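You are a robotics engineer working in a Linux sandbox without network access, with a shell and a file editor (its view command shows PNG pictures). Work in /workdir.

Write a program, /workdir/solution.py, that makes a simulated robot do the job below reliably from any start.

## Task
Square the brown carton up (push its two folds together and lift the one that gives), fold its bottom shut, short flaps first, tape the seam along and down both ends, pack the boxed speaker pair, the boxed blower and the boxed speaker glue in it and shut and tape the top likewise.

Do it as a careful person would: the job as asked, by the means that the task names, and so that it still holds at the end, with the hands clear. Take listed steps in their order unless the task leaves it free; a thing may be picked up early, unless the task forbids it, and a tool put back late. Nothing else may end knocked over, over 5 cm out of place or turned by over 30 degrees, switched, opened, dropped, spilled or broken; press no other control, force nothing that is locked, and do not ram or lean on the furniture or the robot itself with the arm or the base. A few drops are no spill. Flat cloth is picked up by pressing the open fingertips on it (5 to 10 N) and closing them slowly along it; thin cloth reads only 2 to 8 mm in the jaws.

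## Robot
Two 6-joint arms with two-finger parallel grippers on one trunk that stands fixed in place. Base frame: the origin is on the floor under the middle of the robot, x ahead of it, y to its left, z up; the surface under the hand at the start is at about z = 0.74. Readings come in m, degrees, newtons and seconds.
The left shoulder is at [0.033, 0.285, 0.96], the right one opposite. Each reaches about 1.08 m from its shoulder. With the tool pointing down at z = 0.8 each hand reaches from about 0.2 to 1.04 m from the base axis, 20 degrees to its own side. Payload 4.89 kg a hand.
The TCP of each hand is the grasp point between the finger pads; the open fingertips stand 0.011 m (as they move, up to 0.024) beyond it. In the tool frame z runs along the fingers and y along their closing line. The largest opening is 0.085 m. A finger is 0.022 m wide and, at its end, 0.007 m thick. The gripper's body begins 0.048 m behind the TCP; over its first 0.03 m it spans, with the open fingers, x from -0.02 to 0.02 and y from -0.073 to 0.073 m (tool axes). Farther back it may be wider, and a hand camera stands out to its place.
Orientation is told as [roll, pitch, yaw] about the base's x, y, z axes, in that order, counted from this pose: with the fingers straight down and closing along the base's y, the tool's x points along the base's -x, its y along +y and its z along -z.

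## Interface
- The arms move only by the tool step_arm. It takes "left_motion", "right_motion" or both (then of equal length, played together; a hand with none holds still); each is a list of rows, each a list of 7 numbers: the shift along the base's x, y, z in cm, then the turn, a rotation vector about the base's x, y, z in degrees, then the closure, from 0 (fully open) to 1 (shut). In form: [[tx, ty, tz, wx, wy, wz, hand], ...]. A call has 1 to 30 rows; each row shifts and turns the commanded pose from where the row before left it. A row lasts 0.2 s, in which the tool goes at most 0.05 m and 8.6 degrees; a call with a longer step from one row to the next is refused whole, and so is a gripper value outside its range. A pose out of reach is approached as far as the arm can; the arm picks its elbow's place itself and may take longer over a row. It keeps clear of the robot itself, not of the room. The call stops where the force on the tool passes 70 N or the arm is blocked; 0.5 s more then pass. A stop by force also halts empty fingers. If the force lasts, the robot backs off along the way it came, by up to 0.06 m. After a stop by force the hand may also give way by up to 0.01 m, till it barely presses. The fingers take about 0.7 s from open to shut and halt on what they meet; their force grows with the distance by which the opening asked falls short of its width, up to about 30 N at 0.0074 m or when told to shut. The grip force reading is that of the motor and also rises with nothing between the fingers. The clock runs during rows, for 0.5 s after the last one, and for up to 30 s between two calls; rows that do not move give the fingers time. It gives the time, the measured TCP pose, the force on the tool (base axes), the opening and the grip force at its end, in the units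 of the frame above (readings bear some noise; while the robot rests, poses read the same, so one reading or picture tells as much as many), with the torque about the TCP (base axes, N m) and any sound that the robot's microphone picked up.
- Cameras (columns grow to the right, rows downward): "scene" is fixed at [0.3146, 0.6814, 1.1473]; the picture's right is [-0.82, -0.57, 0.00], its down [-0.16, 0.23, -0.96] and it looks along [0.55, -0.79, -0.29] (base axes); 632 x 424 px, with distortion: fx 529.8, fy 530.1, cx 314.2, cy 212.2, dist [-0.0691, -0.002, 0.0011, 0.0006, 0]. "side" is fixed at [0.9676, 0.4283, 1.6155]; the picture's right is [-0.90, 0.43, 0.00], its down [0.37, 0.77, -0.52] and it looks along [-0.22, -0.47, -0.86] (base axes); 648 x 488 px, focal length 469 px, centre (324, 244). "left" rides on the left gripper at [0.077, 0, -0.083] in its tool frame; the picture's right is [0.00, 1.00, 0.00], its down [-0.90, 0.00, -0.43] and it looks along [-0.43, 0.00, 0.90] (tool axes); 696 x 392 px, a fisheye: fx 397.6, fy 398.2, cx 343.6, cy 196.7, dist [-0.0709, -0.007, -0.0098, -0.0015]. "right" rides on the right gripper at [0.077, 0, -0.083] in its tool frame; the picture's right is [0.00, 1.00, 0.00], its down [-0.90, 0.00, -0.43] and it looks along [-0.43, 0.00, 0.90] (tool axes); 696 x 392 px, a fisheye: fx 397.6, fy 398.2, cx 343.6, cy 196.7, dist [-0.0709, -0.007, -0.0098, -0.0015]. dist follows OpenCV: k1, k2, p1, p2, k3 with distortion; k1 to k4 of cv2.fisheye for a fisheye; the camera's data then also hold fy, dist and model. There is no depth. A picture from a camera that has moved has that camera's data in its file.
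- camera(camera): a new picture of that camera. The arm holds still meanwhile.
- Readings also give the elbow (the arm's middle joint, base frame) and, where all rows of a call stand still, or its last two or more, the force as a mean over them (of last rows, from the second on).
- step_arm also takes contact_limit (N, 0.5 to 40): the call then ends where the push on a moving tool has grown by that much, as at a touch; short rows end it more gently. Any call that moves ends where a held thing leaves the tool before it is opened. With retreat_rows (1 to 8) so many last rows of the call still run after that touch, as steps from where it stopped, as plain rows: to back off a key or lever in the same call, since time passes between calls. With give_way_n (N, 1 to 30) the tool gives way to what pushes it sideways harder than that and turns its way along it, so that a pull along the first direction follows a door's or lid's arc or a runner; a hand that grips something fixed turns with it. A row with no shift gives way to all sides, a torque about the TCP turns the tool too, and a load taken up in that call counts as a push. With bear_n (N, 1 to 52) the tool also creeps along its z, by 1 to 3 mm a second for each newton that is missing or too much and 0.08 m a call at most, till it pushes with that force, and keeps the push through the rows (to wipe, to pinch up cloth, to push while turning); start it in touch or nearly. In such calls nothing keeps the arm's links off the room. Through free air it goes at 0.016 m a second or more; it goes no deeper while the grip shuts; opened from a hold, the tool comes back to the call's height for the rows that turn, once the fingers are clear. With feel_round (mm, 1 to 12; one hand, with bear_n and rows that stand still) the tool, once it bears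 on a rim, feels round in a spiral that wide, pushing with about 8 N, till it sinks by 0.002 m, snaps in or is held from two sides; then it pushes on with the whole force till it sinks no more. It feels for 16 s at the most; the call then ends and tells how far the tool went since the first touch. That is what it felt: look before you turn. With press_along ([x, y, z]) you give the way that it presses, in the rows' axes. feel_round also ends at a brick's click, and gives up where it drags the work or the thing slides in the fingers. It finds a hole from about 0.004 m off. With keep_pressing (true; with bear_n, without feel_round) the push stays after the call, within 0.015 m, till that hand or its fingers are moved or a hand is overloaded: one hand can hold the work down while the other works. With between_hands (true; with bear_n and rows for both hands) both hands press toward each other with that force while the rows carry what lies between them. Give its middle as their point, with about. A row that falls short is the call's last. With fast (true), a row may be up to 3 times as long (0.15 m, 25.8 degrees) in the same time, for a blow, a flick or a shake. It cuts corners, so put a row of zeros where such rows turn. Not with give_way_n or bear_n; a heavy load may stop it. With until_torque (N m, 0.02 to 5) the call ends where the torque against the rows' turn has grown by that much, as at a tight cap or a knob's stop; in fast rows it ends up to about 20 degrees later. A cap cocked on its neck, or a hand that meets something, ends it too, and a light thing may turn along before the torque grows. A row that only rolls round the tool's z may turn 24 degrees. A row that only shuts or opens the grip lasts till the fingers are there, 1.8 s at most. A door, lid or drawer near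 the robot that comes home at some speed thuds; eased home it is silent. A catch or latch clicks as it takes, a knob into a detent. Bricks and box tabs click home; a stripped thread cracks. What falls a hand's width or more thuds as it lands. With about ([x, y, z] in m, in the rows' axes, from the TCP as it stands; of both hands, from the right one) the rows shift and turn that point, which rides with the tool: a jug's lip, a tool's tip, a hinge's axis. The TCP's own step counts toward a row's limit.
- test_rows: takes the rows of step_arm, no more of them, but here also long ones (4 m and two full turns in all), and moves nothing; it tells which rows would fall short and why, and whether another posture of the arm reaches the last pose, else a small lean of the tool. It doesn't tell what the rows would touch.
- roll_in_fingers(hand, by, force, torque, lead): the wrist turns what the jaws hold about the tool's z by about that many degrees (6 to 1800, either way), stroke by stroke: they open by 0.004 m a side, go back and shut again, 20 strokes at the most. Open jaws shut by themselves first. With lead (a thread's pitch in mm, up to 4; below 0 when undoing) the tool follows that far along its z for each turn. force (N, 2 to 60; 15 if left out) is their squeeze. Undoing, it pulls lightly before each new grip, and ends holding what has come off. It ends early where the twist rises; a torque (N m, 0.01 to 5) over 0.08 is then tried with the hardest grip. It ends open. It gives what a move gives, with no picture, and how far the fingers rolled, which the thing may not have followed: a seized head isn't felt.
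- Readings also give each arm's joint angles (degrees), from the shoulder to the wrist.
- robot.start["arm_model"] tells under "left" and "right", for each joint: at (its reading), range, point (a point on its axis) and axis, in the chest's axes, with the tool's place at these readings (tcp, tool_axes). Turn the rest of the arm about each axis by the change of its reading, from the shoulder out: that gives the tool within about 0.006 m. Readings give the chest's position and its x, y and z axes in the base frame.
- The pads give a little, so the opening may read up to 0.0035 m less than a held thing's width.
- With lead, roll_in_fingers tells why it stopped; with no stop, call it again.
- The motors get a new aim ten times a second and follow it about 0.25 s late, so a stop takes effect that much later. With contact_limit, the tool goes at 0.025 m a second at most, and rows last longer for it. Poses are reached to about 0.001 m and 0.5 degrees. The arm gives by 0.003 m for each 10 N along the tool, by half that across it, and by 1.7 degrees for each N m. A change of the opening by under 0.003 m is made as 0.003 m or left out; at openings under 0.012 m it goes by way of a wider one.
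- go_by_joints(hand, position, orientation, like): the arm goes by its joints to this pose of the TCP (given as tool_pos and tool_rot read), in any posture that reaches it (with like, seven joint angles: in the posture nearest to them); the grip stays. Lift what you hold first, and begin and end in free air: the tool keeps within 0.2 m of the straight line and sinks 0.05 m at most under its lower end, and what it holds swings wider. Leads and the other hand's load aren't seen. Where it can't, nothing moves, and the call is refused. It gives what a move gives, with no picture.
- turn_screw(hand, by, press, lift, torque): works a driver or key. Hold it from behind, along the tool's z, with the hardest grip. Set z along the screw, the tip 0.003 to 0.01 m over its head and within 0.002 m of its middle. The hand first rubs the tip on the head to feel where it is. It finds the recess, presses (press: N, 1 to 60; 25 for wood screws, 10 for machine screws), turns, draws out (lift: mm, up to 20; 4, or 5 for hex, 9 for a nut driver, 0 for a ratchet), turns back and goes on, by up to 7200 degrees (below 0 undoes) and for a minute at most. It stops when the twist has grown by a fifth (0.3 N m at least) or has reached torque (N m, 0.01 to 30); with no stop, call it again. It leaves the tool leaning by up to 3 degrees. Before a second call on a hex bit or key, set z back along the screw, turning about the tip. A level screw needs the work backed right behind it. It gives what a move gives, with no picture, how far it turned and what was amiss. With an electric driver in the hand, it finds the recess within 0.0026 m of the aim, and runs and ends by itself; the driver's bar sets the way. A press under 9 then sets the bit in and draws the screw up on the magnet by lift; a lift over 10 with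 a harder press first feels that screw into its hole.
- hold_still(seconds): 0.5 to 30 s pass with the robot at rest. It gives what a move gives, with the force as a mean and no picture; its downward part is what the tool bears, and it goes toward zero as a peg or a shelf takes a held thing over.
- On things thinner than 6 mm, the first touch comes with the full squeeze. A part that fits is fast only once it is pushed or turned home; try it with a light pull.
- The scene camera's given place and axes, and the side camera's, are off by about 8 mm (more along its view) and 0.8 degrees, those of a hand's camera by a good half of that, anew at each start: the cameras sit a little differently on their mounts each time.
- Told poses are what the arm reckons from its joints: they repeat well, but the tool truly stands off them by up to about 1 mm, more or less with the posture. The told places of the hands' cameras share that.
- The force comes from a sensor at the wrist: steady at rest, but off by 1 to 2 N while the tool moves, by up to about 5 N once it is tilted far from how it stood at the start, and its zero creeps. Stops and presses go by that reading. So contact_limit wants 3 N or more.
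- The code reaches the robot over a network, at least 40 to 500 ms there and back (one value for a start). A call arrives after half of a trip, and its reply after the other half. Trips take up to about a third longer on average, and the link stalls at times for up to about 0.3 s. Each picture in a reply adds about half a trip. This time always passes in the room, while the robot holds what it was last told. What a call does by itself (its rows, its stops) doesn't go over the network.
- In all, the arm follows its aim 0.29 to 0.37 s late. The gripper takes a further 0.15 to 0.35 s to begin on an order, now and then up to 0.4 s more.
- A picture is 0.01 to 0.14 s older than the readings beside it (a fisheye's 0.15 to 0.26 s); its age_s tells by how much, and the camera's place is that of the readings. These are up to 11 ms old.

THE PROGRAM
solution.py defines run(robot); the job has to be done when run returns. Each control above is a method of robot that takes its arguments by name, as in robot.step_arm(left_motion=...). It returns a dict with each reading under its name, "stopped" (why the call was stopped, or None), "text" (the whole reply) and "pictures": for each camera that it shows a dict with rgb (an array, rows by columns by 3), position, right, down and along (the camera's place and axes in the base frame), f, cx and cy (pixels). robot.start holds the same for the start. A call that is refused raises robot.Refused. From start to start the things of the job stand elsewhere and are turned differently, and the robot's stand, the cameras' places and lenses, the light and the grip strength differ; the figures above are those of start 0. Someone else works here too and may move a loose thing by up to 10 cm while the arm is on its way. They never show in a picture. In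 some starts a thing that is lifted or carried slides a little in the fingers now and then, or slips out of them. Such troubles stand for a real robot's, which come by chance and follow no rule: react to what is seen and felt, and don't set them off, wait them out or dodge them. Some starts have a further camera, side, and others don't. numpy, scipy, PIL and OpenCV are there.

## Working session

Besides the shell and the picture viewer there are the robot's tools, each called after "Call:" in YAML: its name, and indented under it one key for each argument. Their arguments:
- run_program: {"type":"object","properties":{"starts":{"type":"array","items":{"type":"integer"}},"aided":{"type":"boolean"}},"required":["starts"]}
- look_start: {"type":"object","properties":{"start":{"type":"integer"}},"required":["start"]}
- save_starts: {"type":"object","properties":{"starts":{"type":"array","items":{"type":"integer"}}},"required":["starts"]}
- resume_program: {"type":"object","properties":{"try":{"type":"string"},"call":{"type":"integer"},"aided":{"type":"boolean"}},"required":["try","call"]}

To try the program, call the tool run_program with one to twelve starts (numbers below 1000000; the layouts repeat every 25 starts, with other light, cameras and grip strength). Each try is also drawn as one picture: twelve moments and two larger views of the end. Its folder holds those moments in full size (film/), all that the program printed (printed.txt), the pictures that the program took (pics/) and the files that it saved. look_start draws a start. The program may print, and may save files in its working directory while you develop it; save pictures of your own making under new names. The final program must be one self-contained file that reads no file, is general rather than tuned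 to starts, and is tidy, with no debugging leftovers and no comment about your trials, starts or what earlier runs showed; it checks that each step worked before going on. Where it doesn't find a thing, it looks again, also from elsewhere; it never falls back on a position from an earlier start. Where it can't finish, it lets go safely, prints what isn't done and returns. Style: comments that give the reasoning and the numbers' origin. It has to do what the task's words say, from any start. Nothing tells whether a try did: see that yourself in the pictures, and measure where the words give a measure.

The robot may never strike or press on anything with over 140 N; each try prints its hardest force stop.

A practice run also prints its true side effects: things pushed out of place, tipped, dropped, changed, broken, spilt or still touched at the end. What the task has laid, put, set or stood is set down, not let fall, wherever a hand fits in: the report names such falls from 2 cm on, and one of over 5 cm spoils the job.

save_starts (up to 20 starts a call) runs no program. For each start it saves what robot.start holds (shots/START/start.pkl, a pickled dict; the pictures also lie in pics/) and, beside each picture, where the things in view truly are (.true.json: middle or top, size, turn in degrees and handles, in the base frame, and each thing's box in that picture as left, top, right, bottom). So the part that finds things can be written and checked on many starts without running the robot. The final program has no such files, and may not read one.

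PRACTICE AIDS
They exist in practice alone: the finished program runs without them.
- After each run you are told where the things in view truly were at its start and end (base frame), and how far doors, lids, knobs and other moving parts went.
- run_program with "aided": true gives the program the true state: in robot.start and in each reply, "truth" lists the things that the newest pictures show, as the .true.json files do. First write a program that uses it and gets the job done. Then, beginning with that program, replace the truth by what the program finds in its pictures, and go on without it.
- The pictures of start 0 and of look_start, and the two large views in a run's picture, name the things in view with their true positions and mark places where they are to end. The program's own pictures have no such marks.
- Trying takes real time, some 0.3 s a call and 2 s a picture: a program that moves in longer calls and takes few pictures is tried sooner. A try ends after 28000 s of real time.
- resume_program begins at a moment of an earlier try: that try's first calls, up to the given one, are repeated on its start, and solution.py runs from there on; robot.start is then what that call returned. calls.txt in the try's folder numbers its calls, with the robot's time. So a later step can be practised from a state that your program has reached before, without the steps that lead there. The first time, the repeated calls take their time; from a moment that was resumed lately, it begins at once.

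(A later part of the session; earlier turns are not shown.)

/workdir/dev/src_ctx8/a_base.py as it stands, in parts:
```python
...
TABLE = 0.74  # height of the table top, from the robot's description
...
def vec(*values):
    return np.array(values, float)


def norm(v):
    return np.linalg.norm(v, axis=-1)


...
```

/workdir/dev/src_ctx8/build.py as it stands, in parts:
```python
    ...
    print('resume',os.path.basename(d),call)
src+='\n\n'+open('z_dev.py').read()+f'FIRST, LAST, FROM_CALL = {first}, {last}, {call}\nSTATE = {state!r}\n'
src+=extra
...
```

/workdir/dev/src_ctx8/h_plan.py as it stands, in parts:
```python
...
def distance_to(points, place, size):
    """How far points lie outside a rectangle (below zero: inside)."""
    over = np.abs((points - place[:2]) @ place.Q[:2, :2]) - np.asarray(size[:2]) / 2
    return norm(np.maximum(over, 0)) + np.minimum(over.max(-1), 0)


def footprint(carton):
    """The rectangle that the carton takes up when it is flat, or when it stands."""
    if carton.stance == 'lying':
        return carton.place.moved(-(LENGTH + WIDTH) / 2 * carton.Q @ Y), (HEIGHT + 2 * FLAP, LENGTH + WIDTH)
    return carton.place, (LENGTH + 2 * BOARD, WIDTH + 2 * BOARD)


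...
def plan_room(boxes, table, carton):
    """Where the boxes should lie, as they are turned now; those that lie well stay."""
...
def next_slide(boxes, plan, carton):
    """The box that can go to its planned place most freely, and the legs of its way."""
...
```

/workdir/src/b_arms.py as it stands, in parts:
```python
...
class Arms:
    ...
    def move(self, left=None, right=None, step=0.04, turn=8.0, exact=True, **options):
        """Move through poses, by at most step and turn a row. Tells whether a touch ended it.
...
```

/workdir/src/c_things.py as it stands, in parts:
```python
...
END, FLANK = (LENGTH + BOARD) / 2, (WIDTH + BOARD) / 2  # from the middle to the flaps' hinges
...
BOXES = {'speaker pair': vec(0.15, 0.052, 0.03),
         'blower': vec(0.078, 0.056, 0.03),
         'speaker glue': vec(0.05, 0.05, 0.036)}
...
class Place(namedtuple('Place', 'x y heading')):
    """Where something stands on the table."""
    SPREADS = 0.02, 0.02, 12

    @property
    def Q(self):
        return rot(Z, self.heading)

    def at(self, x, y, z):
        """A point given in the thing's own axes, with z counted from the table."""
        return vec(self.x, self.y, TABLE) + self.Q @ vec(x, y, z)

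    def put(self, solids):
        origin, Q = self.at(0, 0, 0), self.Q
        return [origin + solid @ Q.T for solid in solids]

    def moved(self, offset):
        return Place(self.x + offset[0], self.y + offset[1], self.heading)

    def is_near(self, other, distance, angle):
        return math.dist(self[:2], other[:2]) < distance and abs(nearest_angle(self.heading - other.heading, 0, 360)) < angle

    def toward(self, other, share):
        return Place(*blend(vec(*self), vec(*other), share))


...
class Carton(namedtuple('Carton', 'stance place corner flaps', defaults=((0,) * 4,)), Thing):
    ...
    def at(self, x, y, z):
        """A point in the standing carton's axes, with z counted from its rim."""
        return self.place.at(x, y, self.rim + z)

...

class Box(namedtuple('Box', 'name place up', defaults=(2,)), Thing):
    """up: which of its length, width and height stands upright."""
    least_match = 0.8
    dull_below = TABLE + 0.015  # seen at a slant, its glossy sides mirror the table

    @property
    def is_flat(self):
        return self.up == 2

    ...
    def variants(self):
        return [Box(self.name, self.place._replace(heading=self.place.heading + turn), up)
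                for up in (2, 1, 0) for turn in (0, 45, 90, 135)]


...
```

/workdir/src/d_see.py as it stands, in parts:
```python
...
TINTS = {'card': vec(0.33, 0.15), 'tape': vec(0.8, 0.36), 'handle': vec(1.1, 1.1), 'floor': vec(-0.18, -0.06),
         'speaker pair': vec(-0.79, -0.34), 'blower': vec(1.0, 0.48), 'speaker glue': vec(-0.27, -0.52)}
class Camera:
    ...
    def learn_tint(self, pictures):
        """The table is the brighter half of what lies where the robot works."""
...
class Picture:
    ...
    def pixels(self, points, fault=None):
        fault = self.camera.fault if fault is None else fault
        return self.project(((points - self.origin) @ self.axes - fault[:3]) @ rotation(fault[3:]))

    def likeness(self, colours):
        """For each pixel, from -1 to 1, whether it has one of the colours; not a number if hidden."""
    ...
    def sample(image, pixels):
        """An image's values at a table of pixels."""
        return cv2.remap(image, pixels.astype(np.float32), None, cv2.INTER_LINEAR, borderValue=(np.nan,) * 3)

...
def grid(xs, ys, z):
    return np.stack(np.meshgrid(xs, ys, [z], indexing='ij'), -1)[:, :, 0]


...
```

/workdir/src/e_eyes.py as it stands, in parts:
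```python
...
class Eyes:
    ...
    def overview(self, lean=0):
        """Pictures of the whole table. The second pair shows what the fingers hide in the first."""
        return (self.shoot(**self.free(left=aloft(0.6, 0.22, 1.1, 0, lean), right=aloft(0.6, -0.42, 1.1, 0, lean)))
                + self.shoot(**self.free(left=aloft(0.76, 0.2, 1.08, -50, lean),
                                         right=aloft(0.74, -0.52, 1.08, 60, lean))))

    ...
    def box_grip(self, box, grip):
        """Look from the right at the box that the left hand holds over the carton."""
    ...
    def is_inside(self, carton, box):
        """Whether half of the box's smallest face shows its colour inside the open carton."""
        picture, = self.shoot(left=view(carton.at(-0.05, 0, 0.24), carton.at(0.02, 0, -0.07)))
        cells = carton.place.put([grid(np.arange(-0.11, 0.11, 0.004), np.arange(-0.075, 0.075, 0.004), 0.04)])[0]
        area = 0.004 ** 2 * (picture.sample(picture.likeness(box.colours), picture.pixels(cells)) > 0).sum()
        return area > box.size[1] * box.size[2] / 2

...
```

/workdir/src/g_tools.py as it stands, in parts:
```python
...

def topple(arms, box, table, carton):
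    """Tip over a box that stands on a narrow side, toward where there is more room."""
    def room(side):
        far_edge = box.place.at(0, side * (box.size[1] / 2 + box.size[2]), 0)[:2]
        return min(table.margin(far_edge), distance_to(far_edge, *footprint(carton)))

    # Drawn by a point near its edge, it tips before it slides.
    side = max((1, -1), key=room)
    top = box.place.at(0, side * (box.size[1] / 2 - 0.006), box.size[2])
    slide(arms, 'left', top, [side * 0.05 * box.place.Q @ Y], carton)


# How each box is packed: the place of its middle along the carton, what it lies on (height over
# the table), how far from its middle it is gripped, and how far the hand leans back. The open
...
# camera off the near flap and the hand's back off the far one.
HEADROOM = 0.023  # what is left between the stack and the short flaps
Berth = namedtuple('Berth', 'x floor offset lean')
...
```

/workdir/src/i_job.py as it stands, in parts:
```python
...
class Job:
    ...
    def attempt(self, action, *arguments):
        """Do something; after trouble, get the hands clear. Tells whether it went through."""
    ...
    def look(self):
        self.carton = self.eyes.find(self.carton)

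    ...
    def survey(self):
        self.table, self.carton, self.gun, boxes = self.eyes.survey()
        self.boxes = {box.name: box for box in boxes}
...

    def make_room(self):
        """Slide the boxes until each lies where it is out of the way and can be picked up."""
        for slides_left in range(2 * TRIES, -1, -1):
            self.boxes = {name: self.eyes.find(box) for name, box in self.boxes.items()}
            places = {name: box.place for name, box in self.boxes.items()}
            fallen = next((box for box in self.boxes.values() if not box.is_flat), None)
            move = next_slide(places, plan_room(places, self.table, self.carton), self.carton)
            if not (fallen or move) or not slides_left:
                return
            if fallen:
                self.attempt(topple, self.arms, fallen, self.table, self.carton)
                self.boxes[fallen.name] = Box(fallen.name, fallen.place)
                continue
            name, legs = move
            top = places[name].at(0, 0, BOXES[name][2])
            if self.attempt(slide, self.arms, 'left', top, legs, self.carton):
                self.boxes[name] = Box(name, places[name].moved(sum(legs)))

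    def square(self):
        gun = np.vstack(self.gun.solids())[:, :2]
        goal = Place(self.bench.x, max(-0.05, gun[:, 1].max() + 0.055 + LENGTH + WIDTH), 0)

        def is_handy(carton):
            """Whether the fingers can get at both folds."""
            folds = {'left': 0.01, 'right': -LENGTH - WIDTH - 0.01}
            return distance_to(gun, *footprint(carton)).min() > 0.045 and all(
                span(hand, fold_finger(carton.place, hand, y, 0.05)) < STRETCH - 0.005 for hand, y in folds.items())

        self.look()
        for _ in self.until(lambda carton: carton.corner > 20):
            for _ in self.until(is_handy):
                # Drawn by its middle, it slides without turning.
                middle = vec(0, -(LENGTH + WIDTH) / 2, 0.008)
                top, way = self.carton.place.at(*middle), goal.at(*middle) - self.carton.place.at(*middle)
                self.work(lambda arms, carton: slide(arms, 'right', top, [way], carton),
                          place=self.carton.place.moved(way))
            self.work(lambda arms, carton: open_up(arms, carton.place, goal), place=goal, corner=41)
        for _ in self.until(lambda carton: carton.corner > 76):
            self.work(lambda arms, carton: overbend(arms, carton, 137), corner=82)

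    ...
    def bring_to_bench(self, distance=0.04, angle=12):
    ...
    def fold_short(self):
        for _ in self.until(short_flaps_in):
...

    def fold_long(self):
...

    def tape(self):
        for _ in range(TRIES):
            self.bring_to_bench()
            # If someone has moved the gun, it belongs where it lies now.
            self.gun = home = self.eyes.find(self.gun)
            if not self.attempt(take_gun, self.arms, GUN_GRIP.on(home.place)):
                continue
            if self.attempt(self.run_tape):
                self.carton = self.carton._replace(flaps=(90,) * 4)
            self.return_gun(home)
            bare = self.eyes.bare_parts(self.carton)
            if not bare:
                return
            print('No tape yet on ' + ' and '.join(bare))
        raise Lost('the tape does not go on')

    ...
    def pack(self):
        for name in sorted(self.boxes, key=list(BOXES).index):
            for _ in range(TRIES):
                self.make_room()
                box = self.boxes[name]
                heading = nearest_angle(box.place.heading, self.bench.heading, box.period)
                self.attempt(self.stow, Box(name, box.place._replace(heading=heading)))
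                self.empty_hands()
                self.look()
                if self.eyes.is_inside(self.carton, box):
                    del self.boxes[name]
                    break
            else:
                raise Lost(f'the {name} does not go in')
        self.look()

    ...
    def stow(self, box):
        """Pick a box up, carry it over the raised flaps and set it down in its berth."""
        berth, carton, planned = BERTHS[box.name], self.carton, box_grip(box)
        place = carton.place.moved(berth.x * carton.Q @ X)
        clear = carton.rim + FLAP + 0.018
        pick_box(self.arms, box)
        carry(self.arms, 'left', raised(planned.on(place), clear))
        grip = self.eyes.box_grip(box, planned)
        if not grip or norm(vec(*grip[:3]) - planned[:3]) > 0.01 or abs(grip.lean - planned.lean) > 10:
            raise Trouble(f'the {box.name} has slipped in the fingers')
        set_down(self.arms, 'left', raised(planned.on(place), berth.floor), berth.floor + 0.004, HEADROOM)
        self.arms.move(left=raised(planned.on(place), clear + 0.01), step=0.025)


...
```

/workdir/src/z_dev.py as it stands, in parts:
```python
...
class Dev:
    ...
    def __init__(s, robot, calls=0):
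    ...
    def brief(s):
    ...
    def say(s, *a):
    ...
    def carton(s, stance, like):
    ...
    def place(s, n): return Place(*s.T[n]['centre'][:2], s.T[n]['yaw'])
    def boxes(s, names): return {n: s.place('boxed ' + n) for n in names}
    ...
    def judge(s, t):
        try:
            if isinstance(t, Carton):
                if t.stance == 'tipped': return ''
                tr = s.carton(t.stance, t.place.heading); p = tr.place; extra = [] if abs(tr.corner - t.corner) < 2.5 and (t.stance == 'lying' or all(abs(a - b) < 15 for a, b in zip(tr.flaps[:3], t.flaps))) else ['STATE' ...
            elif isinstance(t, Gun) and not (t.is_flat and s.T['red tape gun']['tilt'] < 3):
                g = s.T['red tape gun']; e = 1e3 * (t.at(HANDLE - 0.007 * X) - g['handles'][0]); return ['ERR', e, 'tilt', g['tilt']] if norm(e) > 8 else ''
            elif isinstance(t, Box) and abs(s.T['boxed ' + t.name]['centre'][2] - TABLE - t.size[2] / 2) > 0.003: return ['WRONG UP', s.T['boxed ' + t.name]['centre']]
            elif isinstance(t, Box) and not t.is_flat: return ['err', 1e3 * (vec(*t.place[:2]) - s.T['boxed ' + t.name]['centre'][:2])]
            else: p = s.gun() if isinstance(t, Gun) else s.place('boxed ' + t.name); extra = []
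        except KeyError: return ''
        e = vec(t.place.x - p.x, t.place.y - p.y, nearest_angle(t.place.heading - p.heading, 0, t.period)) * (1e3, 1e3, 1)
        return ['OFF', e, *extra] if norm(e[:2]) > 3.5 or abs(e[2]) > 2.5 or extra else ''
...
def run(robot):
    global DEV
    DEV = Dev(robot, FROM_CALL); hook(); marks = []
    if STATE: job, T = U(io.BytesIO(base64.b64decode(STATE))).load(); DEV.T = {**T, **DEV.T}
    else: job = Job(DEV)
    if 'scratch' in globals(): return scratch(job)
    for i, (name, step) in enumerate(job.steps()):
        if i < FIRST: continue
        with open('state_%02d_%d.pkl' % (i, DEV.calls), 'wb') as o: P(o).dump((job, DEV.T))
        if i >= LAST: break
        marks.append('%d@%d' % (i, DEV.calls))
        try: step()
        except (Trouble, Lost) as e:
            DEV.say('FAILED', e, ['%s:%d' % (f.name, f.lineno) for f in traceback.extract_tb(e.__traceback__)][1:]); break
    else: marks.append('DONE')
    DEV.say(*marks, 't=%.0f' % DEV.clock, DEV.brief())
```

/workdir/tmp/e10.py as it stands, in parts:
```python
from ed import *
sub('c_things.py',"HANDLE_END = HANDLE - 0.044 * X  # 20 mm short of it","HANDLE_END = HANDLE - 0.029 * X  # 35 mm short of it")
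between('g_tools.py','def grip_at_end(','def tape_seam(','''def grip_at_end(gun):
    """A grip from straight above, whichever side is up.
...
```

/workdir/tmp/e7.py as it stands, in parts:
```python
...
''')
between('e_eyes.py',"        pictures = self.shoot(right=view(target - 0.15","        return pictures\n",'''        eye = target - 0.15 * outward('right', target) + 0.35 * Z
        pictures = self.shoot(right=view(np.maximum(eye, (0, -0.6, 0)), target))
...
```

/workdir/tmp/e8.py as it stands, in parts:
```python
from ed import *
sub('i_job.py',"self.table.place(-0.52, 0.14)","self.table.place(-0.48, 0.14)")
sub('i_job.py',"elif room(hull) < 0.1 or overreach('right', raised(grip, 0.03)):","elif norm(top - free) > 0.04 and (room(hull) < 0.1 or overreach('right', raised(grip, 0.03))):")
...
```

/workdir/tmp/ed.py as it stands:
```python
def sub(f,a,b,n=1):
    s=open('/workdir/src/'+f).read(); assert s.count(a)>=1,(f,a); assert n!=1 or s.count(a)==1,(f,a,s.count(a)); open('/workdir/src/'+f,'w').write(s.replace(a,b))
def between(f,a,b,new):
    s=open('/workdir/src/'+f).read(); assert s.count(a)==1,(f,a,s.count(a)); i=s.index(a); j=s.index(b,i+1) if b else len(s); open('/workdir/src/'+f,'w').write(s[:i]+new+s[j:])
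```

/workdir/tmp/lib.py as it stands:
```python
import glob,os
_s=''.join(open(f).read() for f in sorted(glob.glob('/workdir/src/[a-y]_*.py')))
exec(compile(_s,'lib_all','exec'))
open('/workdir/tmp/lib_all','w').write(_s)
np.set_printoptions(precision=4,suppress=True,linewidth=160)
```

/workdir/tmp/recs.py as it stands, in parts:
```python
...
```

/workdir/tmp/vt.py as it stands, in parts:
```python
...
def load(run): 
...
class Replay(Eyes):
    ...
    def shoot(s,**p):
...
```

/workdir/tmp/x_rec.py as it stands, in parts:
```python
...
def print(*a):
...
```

Call:
resume_program:
  try: "071_start39"
  call: 420
  aided: true

```text
start 39: the program crashed; ended at 1633 s after 517 calls; force stops 0; side effects: spares speakers on the floor; spares speakers was dropped, not set down; boxed speaker pair was let fall 75 cm into its place; picture: runs/072_start39/film.png
truly, at the start (base frame, m): brown carton middle [0.777, -0.089, 0.742], turned -97.0 degrees; boxed speaker pair middle [0.946, 0.258, 0.755], turned -33.0 degrees; brown carton inside top [0.732, -0.084, 0.818], turned -97.0 degrees; boxed blower middle [0.923, 0.076, 0.755], turned -134.0 degrees; boxed speaker glue middle [0.666, 0.205, 0.758], turned 80.0 degrees; brown carton back bottom flap middle [0.671, -0.228, 0.751], turned to 0.0 degrees (shut 90.0, open 0.0); brown carton right bottom flap middle [0.671, -0.263, 0.744], turned to -0.0 degrees (shut 90.0, open 0.0); brown carton back wall middle [0.76, -0.238, 0.751], turned to 178.0 degrees (shut 90.0, open 0.0); brown carton back top flap middle [0.848, -0.248, 0.751], turned to 0.0 degrees (shut 90.0, open 0.0); brown carton front bottom flap middle [0.688, -0.079, 0.742], turned to 0.0 degrees (shut 90.0, open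 0.0); red tape gun middle [0.843, -0.444, 0.769], turned 20.0 degrees; brown carton left bottom flap middle [0.696, -0.045, 0.748], turned to 0.0 degrees (shut 90.0, open 0.0); brown carton left wall middle [0.781, -0.054, 0.748], turned to 2.0 degrees (shut 90.0, open 0.0); brown carton front top flap middle [0.865, -0.099, 0.742], turned to 0.0 degrees (shut 90.0, open 0.0); brown carton left top flap middle [0.865, -0.064, 0.748], turned to 0.0 degrees (shut 90.0, open 0.0)
truly, at the end (base frame, m): brown carton middle [0.676, -0.179, 0.792], turned 165.0 degrees; boxed speaker pair middle [0.477, 0.268, 0.015], turned -132.0 degrees; boxed blower middle [0.874, 0.18, 0.755], turned -134.0 degrees; boxed speaker glue middle [0.611, 0.213, 0.765], turned 81.0 degrees; brown carton back top flap middle [0.71, -0.031, 0.881], turned to 2.4 degrees (shut 90.0, open 0.0); red tape gun middle [0.846, -0.446, 0.769], turned 20.0 degrees; brown carton back wall middle [0.711, -0.029, 0.792], turned to 92.5 degrees (shut 90.0, open 0.0); brown carton right top flap middle [0.586, -0.075, 0.877], turned to 0.0 degrees (shut 90.0, open 0.0); brown carton left top flap middle [0.801, -0.134, 0.877], turned to 0.0 degrees (shut 90.0, open 0.0); brown carton front top flap middle [0.676, -0.179, 0.881], turned to 0.7 degrees (shut 90.0, open 0.0); brown carton right wall middle [0.586, -0.074, 0.792], turned to 87.5 degrees (shut 90.0, open 0.0); brown carton back bottom flap middle [0.701, -0.066, 0.742], turned to 90.0 degrees (shut 90.0, open 0.0); brown carton left wall middle [0.801, -0.134, 0.792], turned to 87.5 degrees (shut 90.0, open 0.0)
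truly, parts that move: brown carton back bottom flap turns from 90 (shut) to 0 (open) degrees: 0 at the start, 0 to 90 on the way, 90 at the end; brown carton right bottom flap turns from 90 (shut) to 0 (open) degrees: -0 at the start, -0 to 89.8 on the way, 89.8 at the end; brown carton back wall turns from 90 (shut) to 0 (open) degrees: 178 at the start, 92.5 to 178 on the way, 92.5 at the end; brown carton back top flap turns from 90 (shut) to 0 (open) degrees: 0 at the start, 0 to 2.4 on the way, 2.4 at the end; brown carton front bottom flap turns from 90 (shut) to 0 (open) degrees: 0 at the start, 0 to 90.1 on the way, 90.1 at the end; brown carton left bottom flap turns from 90 (shut) to 0 (open) degrees: 0 at the start, 0 to 89.8 on the way, 89.8 at the end; brown carton left wall turns from 90 (shut) to 0 (open) degrees: 2 at the start, 2 to 87.5 on the way, 87.5 at the end; brown carton front top flap turns from 90 (shut) to 0 (open) degrees: 0 at the start, 0 to 0.7 on the way, 0.7 at the end
-0.376)
[699] find (speaker glue (0.616 0.211 440.3) 1) n 6 err (-1.099 -0.818)
[723] find (speaker glue (0.612 0.212 440.6) 1) n 6 err (-1.7 -0.103)
[747] find (speaker glue (0.609 0.213 440.8) 1) n 6 err (-1.5 -0.411)
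[755] FAILED [0.71 0.26 0.85] is too far for the left hand
Traceback (most recent call last):
  File "solution.py", line 2013, in scratch
    arms.holding.clear(); arms.set_opening('left', arms.opening('left') + 0.025); arms.shift('left', -0.07 * R[:, 2], exact=False, step=0.01); arms.shift('left', 0.1 * Z, exact=False); arms.move(left=PARKED['left'])
                                                                                  ~~~~~~~~~~^^^^^^^^^^^^^^^^^^^^^^^^^^^^^^^^^^^^^^^^^^^^^^^^^
  File "solution.py", line 254, in shift
    return self.one(hand, Pose(self.aim[hand].p + offset), **options)
           ~~~~~~~~^^^^^^^^^^^^^^^^^^^^^^^^^^^^^^^^^^^^^^^^^^^^^^^^^^
  File "solution.py", line 251, in one
    return self.move(**{hand: list(poses)}, **options)
           ~~~~~~~~~^^^^^^^^^^^^^^^^^^^^^^^^^^^^^^^^^^
  File "solution.py", line 221, in move
    rows = self.split(paths, step, turn)
  File "solution.py", line 289, in split
    raise Trouble(f'{filled[0].round(2)} is too far for the {hand} hand')
<run_path>.Trouble: [0.71 0.26 0.85] is too far for the left hand

During handling of the above exception, another exception occurred:

Traceback (most recent call last):
  File "solution.py", line 1991, in run
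    if 'scratch' in globals(): return scratch(job)
                                      ~~~~~~~^^^^^
  File "solution.py", line 2016, in scratch
    except Trouble as e: DEV.say('FAILED', e); arms.withdraw(); job.empty_hands(); job.make_room()
                                                                                   ~~~~~~~~~~~~~^^
  File "solution.py", line 1688, in make_room
    self.boxes = {name: self.eyes.find(box) for name, box in self.boxes.items()}
                        ~~~~~~~~~~~~~~^^^^^
  File "solution.py", line 1957, in find2
    n = DEV.calls; t = find(self, *guesses); j = DEV.judge(t); g = guesses[0]
                       ~~~~^^^^^^^^^^^^^^^^
  File "solution.py", line 991, in find
    raise Lost(f'the {guesses[0].name} is not to be seen')
<run_path>.Lost: the speaker pair is not to be seen
```

```bash
cd /workdir && head -8 runs/072_start39/printed.txt | cut -c1-150; grep -E "slide" runs/072_start39/trace.txt | sed 's/ C\[.*t[0-9]\/[^ ]*//' | head -12 | cut -c1-120
```

```text
[306] find (upright (0.692 -0.105 -15.5) 92.5 (2.0 0.772 5.1 0.950)) n 8 GUESS (0.699 -0.061 -22.8)
[318] find (speaker pair (0.759 0.266 -33.4) 2) n 12 GUESS (0.921 0.279 -33.7)
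[324] find (blower (0.875 0.180 46.5) 2) n 6 GUESS (0.853 0.198 46.7)
[330] find (speaker glue (0.664 0.202 80.1) 1) n 6 GUESS (0.666 0.203 -10.2) err (-1.7 -0.198)
[354] find (speaker glue (0.661 0.202 80.3) 1) n 6 err (-0.937 -0.580)
[378] find (speaker glue (0.658 0.203 260.2) 1) n 6 err (-1.456 -0.126)
[402] find (speaker glue (0.654 0.203 260.3) 1) n 6 err (-1.199 -0.593)
[426] find (speaker glue (0.649 0.205 260.4) 1) n 6 err (-1.6 -1.051)
331 alone:258<slide:1311 L p[0.681,0.199,1.037] F[-1,0,-1] w0.000 R p[0.601,-0.5,1.1] F[0,0,0] w0.085  
332 slide:1312<topple:1336 L p[0.68,0.199,0.842] F[-2,1,-1] w0.000  
333 slide:1313<topple:1336 L p[0.681,0.199,0.816] F[-1,0,1] w0.000 stopped in row 9 (left hand): the force on the tool c
334 slide:1321<topple:1336 L p[0.73,0.19,0.809] F[-2,0,-1] w0.000  
335 slide:1323<topple:1336 L p[0.73,0.19,0.829] F[0,0,-1] w0.000  
336 slide:1324<topple:1336 L p[0.73,0.19,0.949] F[-1,0,-2] w0.000  
355 alone:258<slide:1311 L p[0.677,0.199,1.037] F[0,1,-1] w0.000 R p[0.601,-0.5,1.099] F[0,0,1] w0.085  
356 slide:1312<topple:1336 L p[0.677,0.199,0.842] F[-1,0,-1] w0.000  
357 slide:1313<topple:1336 L p[0.677,0.2,0.816] F[-1,0,0] w0.000 stopped in row 9 (left hand): the force on the tool cha
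358 slide:1321<topple:1336 L p[0.726,0.191,0.809] F[-1,0,-1] w0.000  
359 slide:1323<topple:1336 L p[0.726,0.191,0.829] F[-1,0,-2] w0.000  
360 slide:1324<topple:1336 L p[0.726,0.191,0.949] F[-1,0,-2] w0.000  
```

```bash
cd /workdir/tmp && cat > e1.py <<'E'
from ed import *
between('c_things.py', "class Box(", "    @property\n    def colours", '''class Box(namedtuple('Box', 'name place on_side', defaults=(False,)), Thing):
    """A box that has fallen onto its side is packed like that; it still fits under the flaps."""
    least_match = 0.8
    dull_below = TABLE + 0.015  # seen at a slant, its glossy sides mirror the table

    @property
    def size(self):
        return BOXES[self.name][[0, 2, 1] if self.on_side else [0, 1, 2]]

''')
sub('c_things.py', """self.place.heading + turn), up)
                for up in (2, 1, 0) for turn in (0, 45, 90, 135)]""", """self.place.heading + turn), on_side)
                for on_side in (False, True) for turn in (0, 45, 90, 135)]""")
between('g_tools.py', "def topple(", "# How each box", "")
sub('g_tools.py', "HEADROOM = 0.023  # what is left between the stack and the short flaps", "HEADROOM = 0.025  # what is left between the stack and the short flaps")
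between('i_job.py', "            fallen = next(", "    def square", '''            move = next_slide(places, plan_room(places, self.table, self.carton), self.carton)
            if not move or not slides_left:
                return
            box, legs = self.boxes[move[0]], move[1]
            if self.attempt(slide, self.arms, 'left', box.place.at(0, 0, box.size[2]), legs, self.carton):
                self.boxes[box.name] = box._replace(place=box.place.moved(sum(legs)))

''')
sub('i_job.py', "self.attempt(self.stow, Box(name, box.place._replace(heading=heading)))", "self.attempt(self.stow, box._replace(place=box.place._replace(heading=heading)))")
sub('z_dev.py', "isinstance(t, Box) and not t.is_flat", "isinstance(t, Box) and t.on_side")
E
python e1.py; cat > x_box2.py <<'E'
def scratch(job):
    arms = job.arms; arms.__init__(DEV); job.look(); job.bring_to_bench(); job.pack(); job.fold_short(); job.fold_long(); job.tape(); DEV.say('DONE', DEV.brief())
E
cd ..; python src/build.py 64:39 8 -x tmp/x_box2.py
```

```text
resume 064_start39 298
```

Call:
resume_program:
  try: "071_start39"
  call: 420
  aided: true

```text
start 39: the program ran to its end; ended at 1295 s after 253 calls; force stops 0; side effects: none; picture: runs/073_start39/film.png
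truly, at the start (base frame, m): brown carton middle [0.777, -0.089, 0.742], turned -97.0 degrees; boxed speaker pair middle [0.946, 0.258, 0.755], turned -33.0 degrees; brown carton inside top [0.732, -0.084, 0.818], turned -97.0 degrees; boxed blower middle [0.923, 0.076, 0.755], turned -134.0 degrees; boxed speaker glue middle [0.666, 0.205, 0.758], turned 80.0 degrees; brown carton back bottom flap middle [0.671, -0.228, 0.751], turned to 0.0 degrees (shut 90.0, open 0.0); brown carton right bottom flap middle [0.671, -0.263, 0.744], turned to -0.0 degrees (shut 90.0, open 0.0); brown carton back wall middle [0.76, -0.238, 0.751], turned to 178.0 degrees (shut 90.0, open 0.0); brown carton back top flap middle [0.848, -0.248, 0.751], turned to 0.0 degrees (shut 90.0, open 0.0); brown carton front bottom flap middle [0.688, -0.079, 0.742], turned to 0.0 degrees (shut 90.0, open 0.0); red tape gun middle [0.843, -0.444, 0.769], turned 20.0 degrees; brown carton left bottom flap middle [0.696, -0.045, 0.748], turned to 0.0 degrees (shut 90.0, open 0.0); brown carton left wall middle [0.781, -0.054, 0.748], turned to 2.0 degrees (shut 90.0, open 0.0); brown carton front top flap middle [0.865, -0.099, 0.742], turned to 0.0 degrees (shut 90.0, open 0.0); brown carton left top flap middle [0.865, -0.064, 0.748], turned to 0.0 degrees (shut 90.0, open 0.0)
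truly, at the end (base frame, m): brown carton middle [0.668, -0.13, 0.792], turned 155.0 degrees; boxed speaker pair middle [0.713, -0.067, 0.762], turned -25.0 degrees; boxed blower middle [0.831, 0.122, 0.755], turned -152.0 degrees; boxed speaker glue middle [0.761, -0.09, 0.802], turned 155.0 degrees; brown carton right top flap middle [0.631, -0.026, 0.839], turned to 90.0 degrees (shut 90.0, open 0.0); brown carton right wall middle [0.596, -0.012, 0.792], turned to 87.4 degrees (shut 90.0, open 0.0); brown carton back top flap middle [0.711, -0.022, 0.843], turned to 90.3 degrees (shut 90.0, open 0.0); brown carton front top flap middle [0.684, -0.095, 0.843], turned to 90.2 degrees (shut 90.0, open 0.0); brown carton back wall middle [0.727, 0.012, 0.792], turned to 92.6 degrees (shut 90.0, open 0.0); brown carton right bottom flap middle [0.631, -0.026, 0.745], turned to 89.7 degrees (shut 90.0, open 0.0); brown carton left top flap middle [0.764, -0.091, 0.839], turned to 90.0 degrees (shut 90.0, open 0.0); brown carton back bottom flap middle [0.711, -0.022, 0.742], turned to 90.0 degrees (shut 90.0, open 0.0); brown carton left wall middle [0.799, -0.105, 0.792], turned to 87.4 degrees (shut 90.0, open 0.0); red tape gun middle [0.847, -0.445, 0.769], turned 20.0 degrees
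truly, parts that move: brown carton back bottom flap turns from 90 (shut) to 0 (open) degrees: 0 at the start, 0 to 90 on the way, 90 at the end; brown carton right bottom flap turns from 90 (shut) to 0 (open) degrees: -0 at the start, -0 to 89.8 on the way, 89.7 at the end; brown carton back wall turns from 90 (shut) to 0 (open) degrees: 178 at the start, 92.5 to 178 on the way, 92.6 at the end; brown carton back top flap turns from 90 (shut) to 0 (open) degrees: 0 at the start, 0 to 90.3 on the way, 90.3 at the end; brown carton front bottom flap turns from 90 (shut) to 0 (open) degrees: 0 at the start, 0 to 90.1 on the way, 90 at the end; brown carton left bottom flap turns from 90 (shut) to 0 (open) degrees: 0 at the start, 0 to 89.8 on the way, 89.7 at the end; brown carton left wall turns from 90 (shut) to 0 (open) degrees: 2 at the start, 2 to 87.5 on the way, 87.4 at the end; brown carton front top flap turns from 90 (shut) to 0 (open) degrees: 0 at the start, 0 to 90.3 on the way, 90.2 at the end
[306] find (upright (0.692 -0.105 -15.5) 92.4 (2.0 0.770 5.0 0.768)) n 8 GUESS (0.699 -0.061 -22.8)
[327] find (speaker pair (0.759 0.266 -33.3) False) n 12 GUESS (0.921 0.279 -33.7)
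[333] find (blower (0.875 0.180 226.4) False) n 6 GUESS (0.853 0.198 46.7)
[339] find (speaker glue (0.665 0.202 80.0) True) n 6 GUESS (0.666 0.203 -10.2) err (-1.340 -0.086)
[371] find (speaker glue (0.664 0.201 79.7) True) n 6 err (-1.9 -0.573)
[376] at stow:1839 carry:1359 one:251 C[0.674,-0.125,0.792] y155 t90 a88 b90/90/90/90 t1/0/2/-0
Trouble: what the left hand held has slipped out
[391] find (speaker glue (0.664 0.202 79.9) True) n 6 err (-1.8 -0.301)
[399] grip speaker glue None was (-0.006 0.000 0.034 15)
[473] grip tape gun (-0.054 -0.018 0.024 39.8) was (-0.054 -0.018 0.028 33) true (-0.055 -0.018 0.025 39.8)
[551] DONE C[0.668,-0.13,0.792] y155 t90 a87 b90/90/90/90 t90/90/90/90
```

```bash
cd /workdir && ls runs/073_start39/rec_*is_inside* && sed -n 1,74p src/d_see.py && python tmp/recs.py tmp/s.png 3 0.7 '073_start39/rec_*is_inside*'
```

```text
runs/073_start39/rec_0359_is_inside.pkl
runs/073_start39/rec_0385_is_inside.pkl
runs/073_start39/rec_0414_is_inside.pkl
# ---------------------------------------------------------------------------------------------
# Seeing. Things are told by colour and placed by fitting their outlines to the hands' pictures.
# ---------------------------------------------------------------------------------------------

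# A hand camera's place in the tool frame, and its right, down and along axes there.
CAMERA_AT = vec(0.077, 0, -0.083)
CAMERA_AXES = Rotation.from_matrix(np.column_stack([Y, (-0.903, 0, -0.43), (-0.43, 0, 0.903)])).as_matrix()

# Colours are told by tint: log(red / blue) and log(red / green), less the table's. Shade and the
# camera's colour cast drop out of that. Tape has the card's hue, only stronger.
TINTS = {'card': vec(0.33, 0.15), 'tape': vec(0.8, 0.36), 'handle': vec(1.1, 1.1), 'floor': vec(-0.18, -0.06),
         'speaker pair': vec(-0.79, -0.34), 'blower': vec(1.0, 0.48), 'speaker glue': vec(-0.27, -0.52)}


class Camera:
    """What is learnt about a hand camera: the table's tint in it, and how it truly sits on its mount."""

    def __init__(self):
        self.table_tint = np.zeros(2)
        self.fault = np.zeros(6)  # shift (m) and turn (degrees), in its own axes

    def learn_tint(self, pictures):
        """The table is the brighter half of what lies where the robot works."""
        points = grid(np.arange(0.68, 1, 0.005), np.arange(-0.6, 0.3, 0.005), TABLE)
        tints = np.vstack([p.sample(p.raw_tint, p.pixels(points)) for p in pictures])
        brightness = np.vstack([p.sample(p.brightness, p.pixels(points)) for p in pictures])
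        shown = np.isfinite(tints[..., 0])
        self.table_tint = np.median(tints[shown & (brightness > np.median(brightness[shown]))], axis=0)


class Picture:
    def __init__(self, data, camera):
        self.camera = camera
        self.origin = vec(*data['position'])
        self.axes = Rotation.from_matrix(np.column_stack([data[k] for k in ('right', 'down', 'along')])).as_matrix()
        self.focal, self.centre, self.dist = vec(data['f'], data['fy']), vec(data['cx'], data['cy']), data['dist']
        light = np.log(cv2.GaussianBlur(data['rgb'].astype(np.float32), (0, 0), 0.8) + 4)
        self.brightness = light[..., 1]
        self.raw_tint = light[..., :1] - light[..., :0:-1]
        self.raw_tint[self.hidden()] = np.nan
        self.likenesses = {}

    def hidden(self):
        """Where the hand's own open fingers are, and the lens's dark corners."""
        rows, columns = np.indices(self.brightness.shape)
        mask = (np.hypot(columns - self.centre[0], rows - self.centre[1]) > 0.94 * self.focal[0]).astype(np.uint8)
        for side in (1, -1):
            for corner, size in (((-0.013, 0.039, -0.04), (0.026, 0.024, 0.053)),
                                 ((-0.02, 0.025, -0.06), (0.04, 0.053, 0.04))):
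                seen = (block(vec(*corner), *np.diag(size)) * vec(1, side, 1) - CAMERA_AT) @ CAMERA_AXES
                cv2.fillConvexPoly(mask, cv2.convexHull(self.project(seen).round().astype(np.int32)), 1)
        return mask > 0

    def hide(self, thing):
        """Leave out what a thing covers, so that its colours are not taken for another's."""
        self.raw_tint[cv2.dilate(self.outline(thing.solids())[0], np.ones((9, 9))) > 0] = np.nan
        self.likenesses = {}

    def project(self, seen):
        """Pixels of points given in the camera's axes, by OpenCV's fisheye model."""
        radius = np.hypot(seen[..., 0], seen[..., 1]) + 1e-12
        angle = np.arctan2(radius, seen[..., 2])
        bent = angle * np.polyval([*self.dist[::-1], 1], np.minimum(angle ** 2, 1.6))
        return seen[..., :2] * (bent / radius)[..., None] * self.focal + self.centre

    def pixels(self, points, fault=None):
        fault = self.camera.fault if fault is None else fault
        return self.project(((points - self.origin) @ self.axes - fault[:3]) @ rotation(fault[3:]))

    def likeness(self, colours):
        """For each pixel, from -1 to 1, whether it has one of the colours; not a number if hidden."""
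        if colours not in self.likenesses:
            tint, maps = self.raw_tint - self.camera.table_tint, []
            for colour in colours:
```

View /workdir/tmp/s.png

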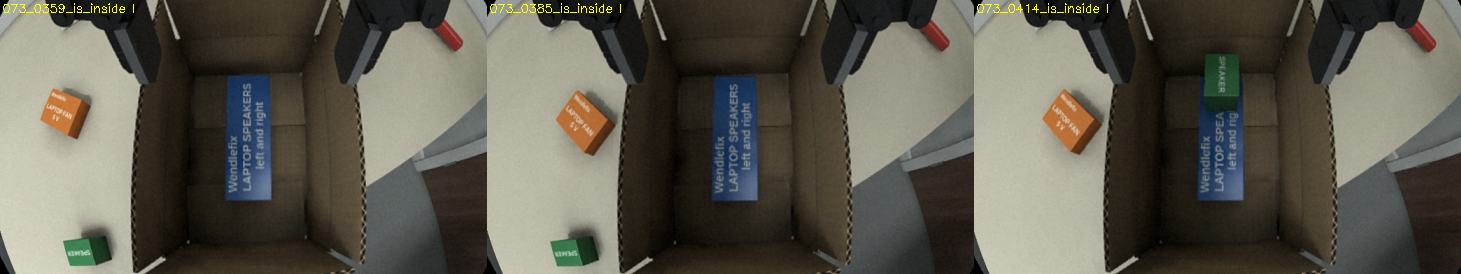

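```bash
cd /workdir/tmp && cat > t10.py <<'E'
from vt import *
import sys,pickle
from multiprocessing import Pool
def go(run):
    out=[]; recs=load(run); E=Replay(recs)
    P=E.overview()
    for c in E.cameras.values(): c.learn_tint([p for p in P if p.camera is c])
    for k,(f,r) in enumerate(recs):
        if r['tag']!='is_inside': continue
        E.k=k; p,=E.shoot(); c=E.T.carton('upright',-22)
        cells=c.place.put([grid(np.arange(-0.11,0.11,0.004),np.arange(-0.075,0.075,0.004),0.04)])[0]; px=p.pixels(cells)
        ins={n:bool(distance_to(vec(*E.T.T['boxed '+n]['centre'][:2]),*footprint(c))<0) for n in BOXES}
        out.append((f[-36:-14],ins,p.sample(p.raw_tint,px)-p.camera.table_tint,p.sample(p.brightness,px),{n:p.sample(p.likeness((n,)),px) for n in BOXES}))
    return out
runs=['064_start%d'%s for s in (27,47,34,39,40,33)]+['052_start%d'%s for s in (30,36,41,42,43,44)]+['064_start39+073_start39']
R=sum(Pool(6).map(go,runs),[]); pickle.dump(R,open('ins.pkl','wb'))
for n in BOXES:
    for st in (False,True):
        a=[16*(r[4][n]>0).sum() for r in R if r[1][n]==st]
        if a: print(n,st,len(a),'area mm2',min(a),int(np.median(a)),max(a))
pure=TINTS['blower']/(TINTS['blower']@TINTS['blower'])
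for st in (False,True):
    S=[(r[2]@pure,r[3]) for r in R if r[1]['blower']==st]
    print(st,'strength at 1200mm2',np.round(sorted(np.sort(np.nan_to_num(s).ravel())[-75] for s,b in S),2))
    print(st,'red light of those vs median',np.round(sorted(np.median(b.ravel()[np.argsort(np.nan_to_num(s).ravel())[-75:]])-np.nanmedian(b) for s,b in S),1))
E
python t10.py
```

```text
speaker pair True 44 area mm2 480 2616 6976
blower False 16 area mm2 368 1184 2064
blower True 28 area mm2 4384 5704 7088
speaker glue False 30 area mm2 0 0 0
speaker glue True 14 area mm2 1984 2496 2832
False strength at 1200mm2 [0.45 0.49 0.49 0.5  0.51 0.51 0.55 0.55 0.55 0.55 0.55 0.56 0.56 0.57 0.59 0.59]
False red light of those vs median [-1.2 -1.1 -1.1 -1.  -1.  -1.  -1.  -1.  -1.  -1.  -1.  -0.9 -0.9 -0.9 -0.9 -0.9]
True strength at 1200mm2 [1.05 1.06 1.07 1.07 1.08 1.08 1.08 1.09 1.09 1.09 1.09 1.09 1.09 1.1  1.11 1.11 1.12 1.13 1.14 1.14 1.14 1.14 1.14 1.15 1.15 1.16 1.16 1.16]
True red light of those vs median [0.3 0.4 0.4 0.4 0.4 0.4 0.4 0.4 0.4 0.4 0.4 0.4 0.4 0.4 0.4 0.4 0.4 0.4 0.5 0.5 0.5 0.5 0.5 0.5 0.5 0.5 0.5 0.5]
```

```bash
cd /workdir/tmp && python - <<'E'
from lib import *
import pickle
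R=pickle.load(open('ins.pkl','rb'))
for th in (0.5,0.8,0.95):
  for i,n in enumerate(BOXES):
    later=list(BOXES)[i+1:]
    a=[16*(r[4][n]>th).sum() for r in R if r[1][n] and not any(r[1][m] for m in later)]; b=[16*(r[4][n]>th).sum() for r in R if not r[1][n]] or [0]
    print(th,n,'in: least',min(a),'out: most',max(b),'asked',round(BOXES[n][1]*BOXES[n][2]/2*1e6))
E
cat > e1.py <<'E'
from ed import *
sub('e_eyes.py', """        area = 0.004 ** 2 * (picture.sample(picture.likeness(box.colours), picture.pixels(cells)) > 0).sum()
""", """        # Only the full colour counts: the card in its own shade has half of the blower's.
        area = 0.004 ** 2 * (picture.sample(picture.likeness(box.colours), picture.pixels(cells)) > 0.8).sum()
""")
sub('z_dev.py', "    DEV.say(*marks, 't=%.0f' % DEV.clock, DEV.brief())", """    if 'DONE' in marks and 'brown carton' in DEV.T:
        marks += ['OUTSIDE ' + n for n in BOXES if distance_to(vec(*DEV.T['boxed ' + n]['centre'][:2]), *footprint(job.carton)) > 0]
    DEV.say(*marks, 't=%.0f' % DEV.clock, DEV.brief())""")
E
python e1.py; cd ..; python tmp/recs.py tmp/s.png 2 0.8 '073_start39/rec_0*box_grip*'; ls runs/073_start39/rec_0*box_grip*
```

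```text
0.5 speaker pair in: least 4720 out: most 0 asked 780
0.5 blower in: least 3296 out: most 400 asked 840
0.5 speaker glue in: least 1664 out: most 0 asked 900
0.8 speaker pair in: least 4304 out: most 0 asked 780
0.8 blower in: least 2672 out: most 144 asked 840
0.8 speaker glue in: least 1472 out: most 0 asked 900
0.95 speaker pair in: least 3872 out: most 0 asked 780
0.95 blower in: least 2256 out: most 48 asked 840
0.95 speaker glue in: least 1360 out: most 0 asked 900
runs/073_start39/rec_0347_box_grip.pkl
runs/073_start39/rec_0399_box_grip.pkl
runs/073_start39/rec_0402_box_grip.pkl
```

View /workdir/tmp/s.png

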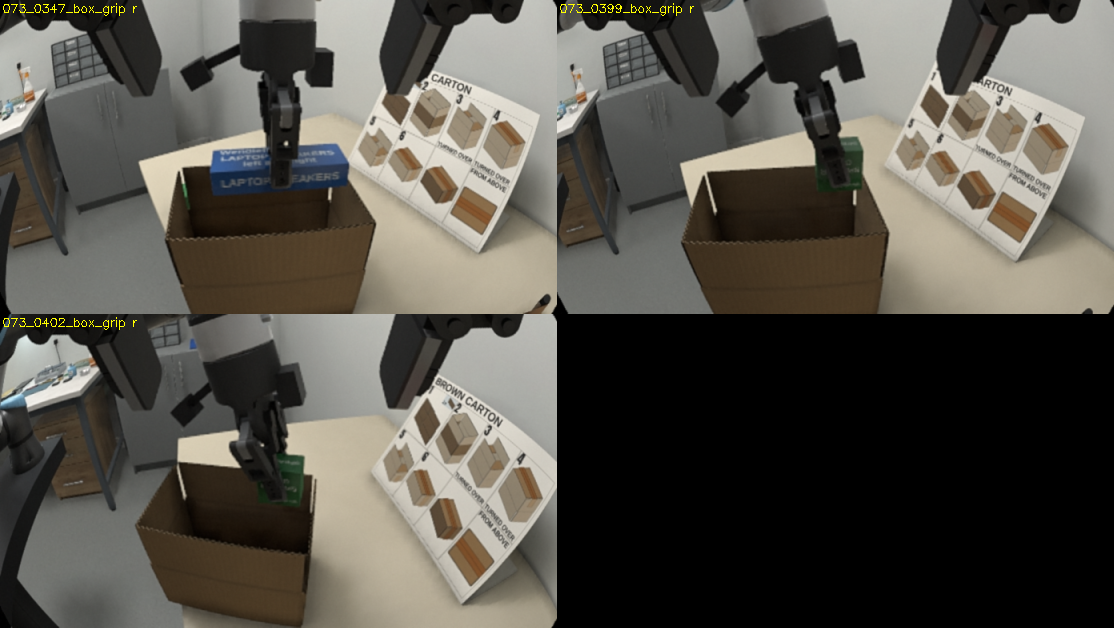

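```bash
cd /workdir/tmp && cat > e1.py <<'E'
from ed import *
sub('i_job.py', """        grip = self.eyes.box_grip(box, planned)
        if not grip or norm(vec(*grip[:3]) - planned[:3]) > 0.01 or abs(grip.lean - planned.lean) > 10:
""", """        # The fingers' opening shows that it is still there, even if they hide too much of it.
        grip = self.eyes.box_grip(box, planned) or planned
        if norm(vec(*grip[:3]) - planned[:3]) > 0.01 or abs(grip.lean - planned.lean) > 10:
""")
E
python e1.py; cat > t11.py <<'E'
from vt import *
from multiprocessing import Pool
def go(run):
    out=[]; recs=load(run); E=Replay(recs); E.survey()
    for k,(f,r) in enumerate(recs):
        if r['tag']!='bare_parts': continue
        E.k=k; P=E.shoot(); c=E.T.carton('upended' if E.T.T['brown carton']['centre'][2]>0.83 else 'upright',-22)
        def m(p,xs,zs):
            spots=np.array([[c.at(x,y,z) for x in xs for z in zs] for y in (-0.008,0.008,-0.05,0.05)])
            t=p.sample(p.raw_tint,p.pixels(spots)).sum(-1); d=t[:2]-np.nanmedian(t[2:])
            return '%5.2f/%.2f'%(np.nanpercentile(d,15),np.mean(d>0.15))
        dn=np.linspace(-0.01,-0.036,14)
        out.append('%s %s %s %s flaps %.0f'%(f[14:-15].replace('/rec',''),m(P[0],np.linspace(-0.1,0.1,41),[0.002]),m(P[0],[-END-0.002],dn),m(P[1],[END+0.002],dn),min(c.flaps)))
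    return out
runs=['064_start%d'%s for s in (27,47,34,39,40,33)]+['052_start%d'%s for s in (30,33,34,36,39,40,41,42,43,44)]
for l in sum(Pool(6).map(go,runs),[]): print(l)
E
python t11.py
```

```text
064_start27_0280  0.87/1.00  1.01/1.00  0.42/1.00 flaps 90
064_start27_0558  0.87/1.00  0.91/1.00  0.29/1.00 flaps 90
064_start47_0296 -0.01/0.09  0.93/1.00 -0.03/0.00 flaps 50
064_start47_0387  0.90/1.00  0.94/1.00  0.30/1.00 flaps 90
064_start47_0633  0.90/1.00  0.95/1.00  0.36/1.00 flaps 90
064_start34_0291  0.86/1.00  1.07/1.00  0.38/1.00 flaps 90
064_start34_0544  0.87/1.00  1.00/1.00  0.27/1.00 flaps 90
064_start39_0263  0.91/1.00  1.03/1.00  0.38/1.00 flaps 90
064_start39_0514  0.89/1.00  1.00/1.00  0.26/1.00 flaps 90
064_start40_0304  0.88/1.00  1.03/1.00  0.38/1.00 flaps 90
064_start40_0573  0.89/1.00  0.96/1.00  0.27/1.00 flaps 90
064_start33_0263  0.90/1.00  1.08/1.00  0.41/1.00 flaps 90
064_start33_0518  0.91/1.00  0.99/1.00  0.30/1.00 flaps 90
052_start30_0288  0.86/1.00  1.11/1.00  0.44/1.00 flaps 90
052_start30_0549  0.87/1.00  0.99/1.00  0.30/1.00 flaps 90
052_start33_0260  0.89/1.00  1.10/1.00  0.42/1.00 flaps 90
052_start33_0554  0.91/1.00  1.00/1.00  0.30/1.00 flaps 90
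052_start36_0289  0.88/1.00  1.07/1.00  0.40/1.00 flaps 90
052_start36_0547  0.89/1.00  1.01/1.00  0.26/1.00 flaps 90
052_start39_0279  0.02/0.78 -0.02/0.00  0.36/1.00 flaps 90
052_start41_0277  0.88/1.00  1.00/1.00  0.31/1.00 flaps 90
052_start41_0529  0.89/1.00  0.91/1.00  0.27/1.00 flaps 90
052_start42_0289  0.87/1.00  1.06/1.00  0.41/1.00 flaps 90
052_start42_0540  0.86/1.00  0.97/1.00  0.29/1.00 flaps 90
052_start43_0312  0.83/1.00  1.07/1.00  0.43/1.00 flaps 90
052_start43_0565  0.86/1.00  0.97/1.00  0.31/1.00 flaps 90
052_start44_0278  0.88/1.00  0.97/1.00  0.38/1.00 flaps 90
052_start44_0541  0.89/1.00  0.90/1.00  0.25/1.00 flaps 90
```

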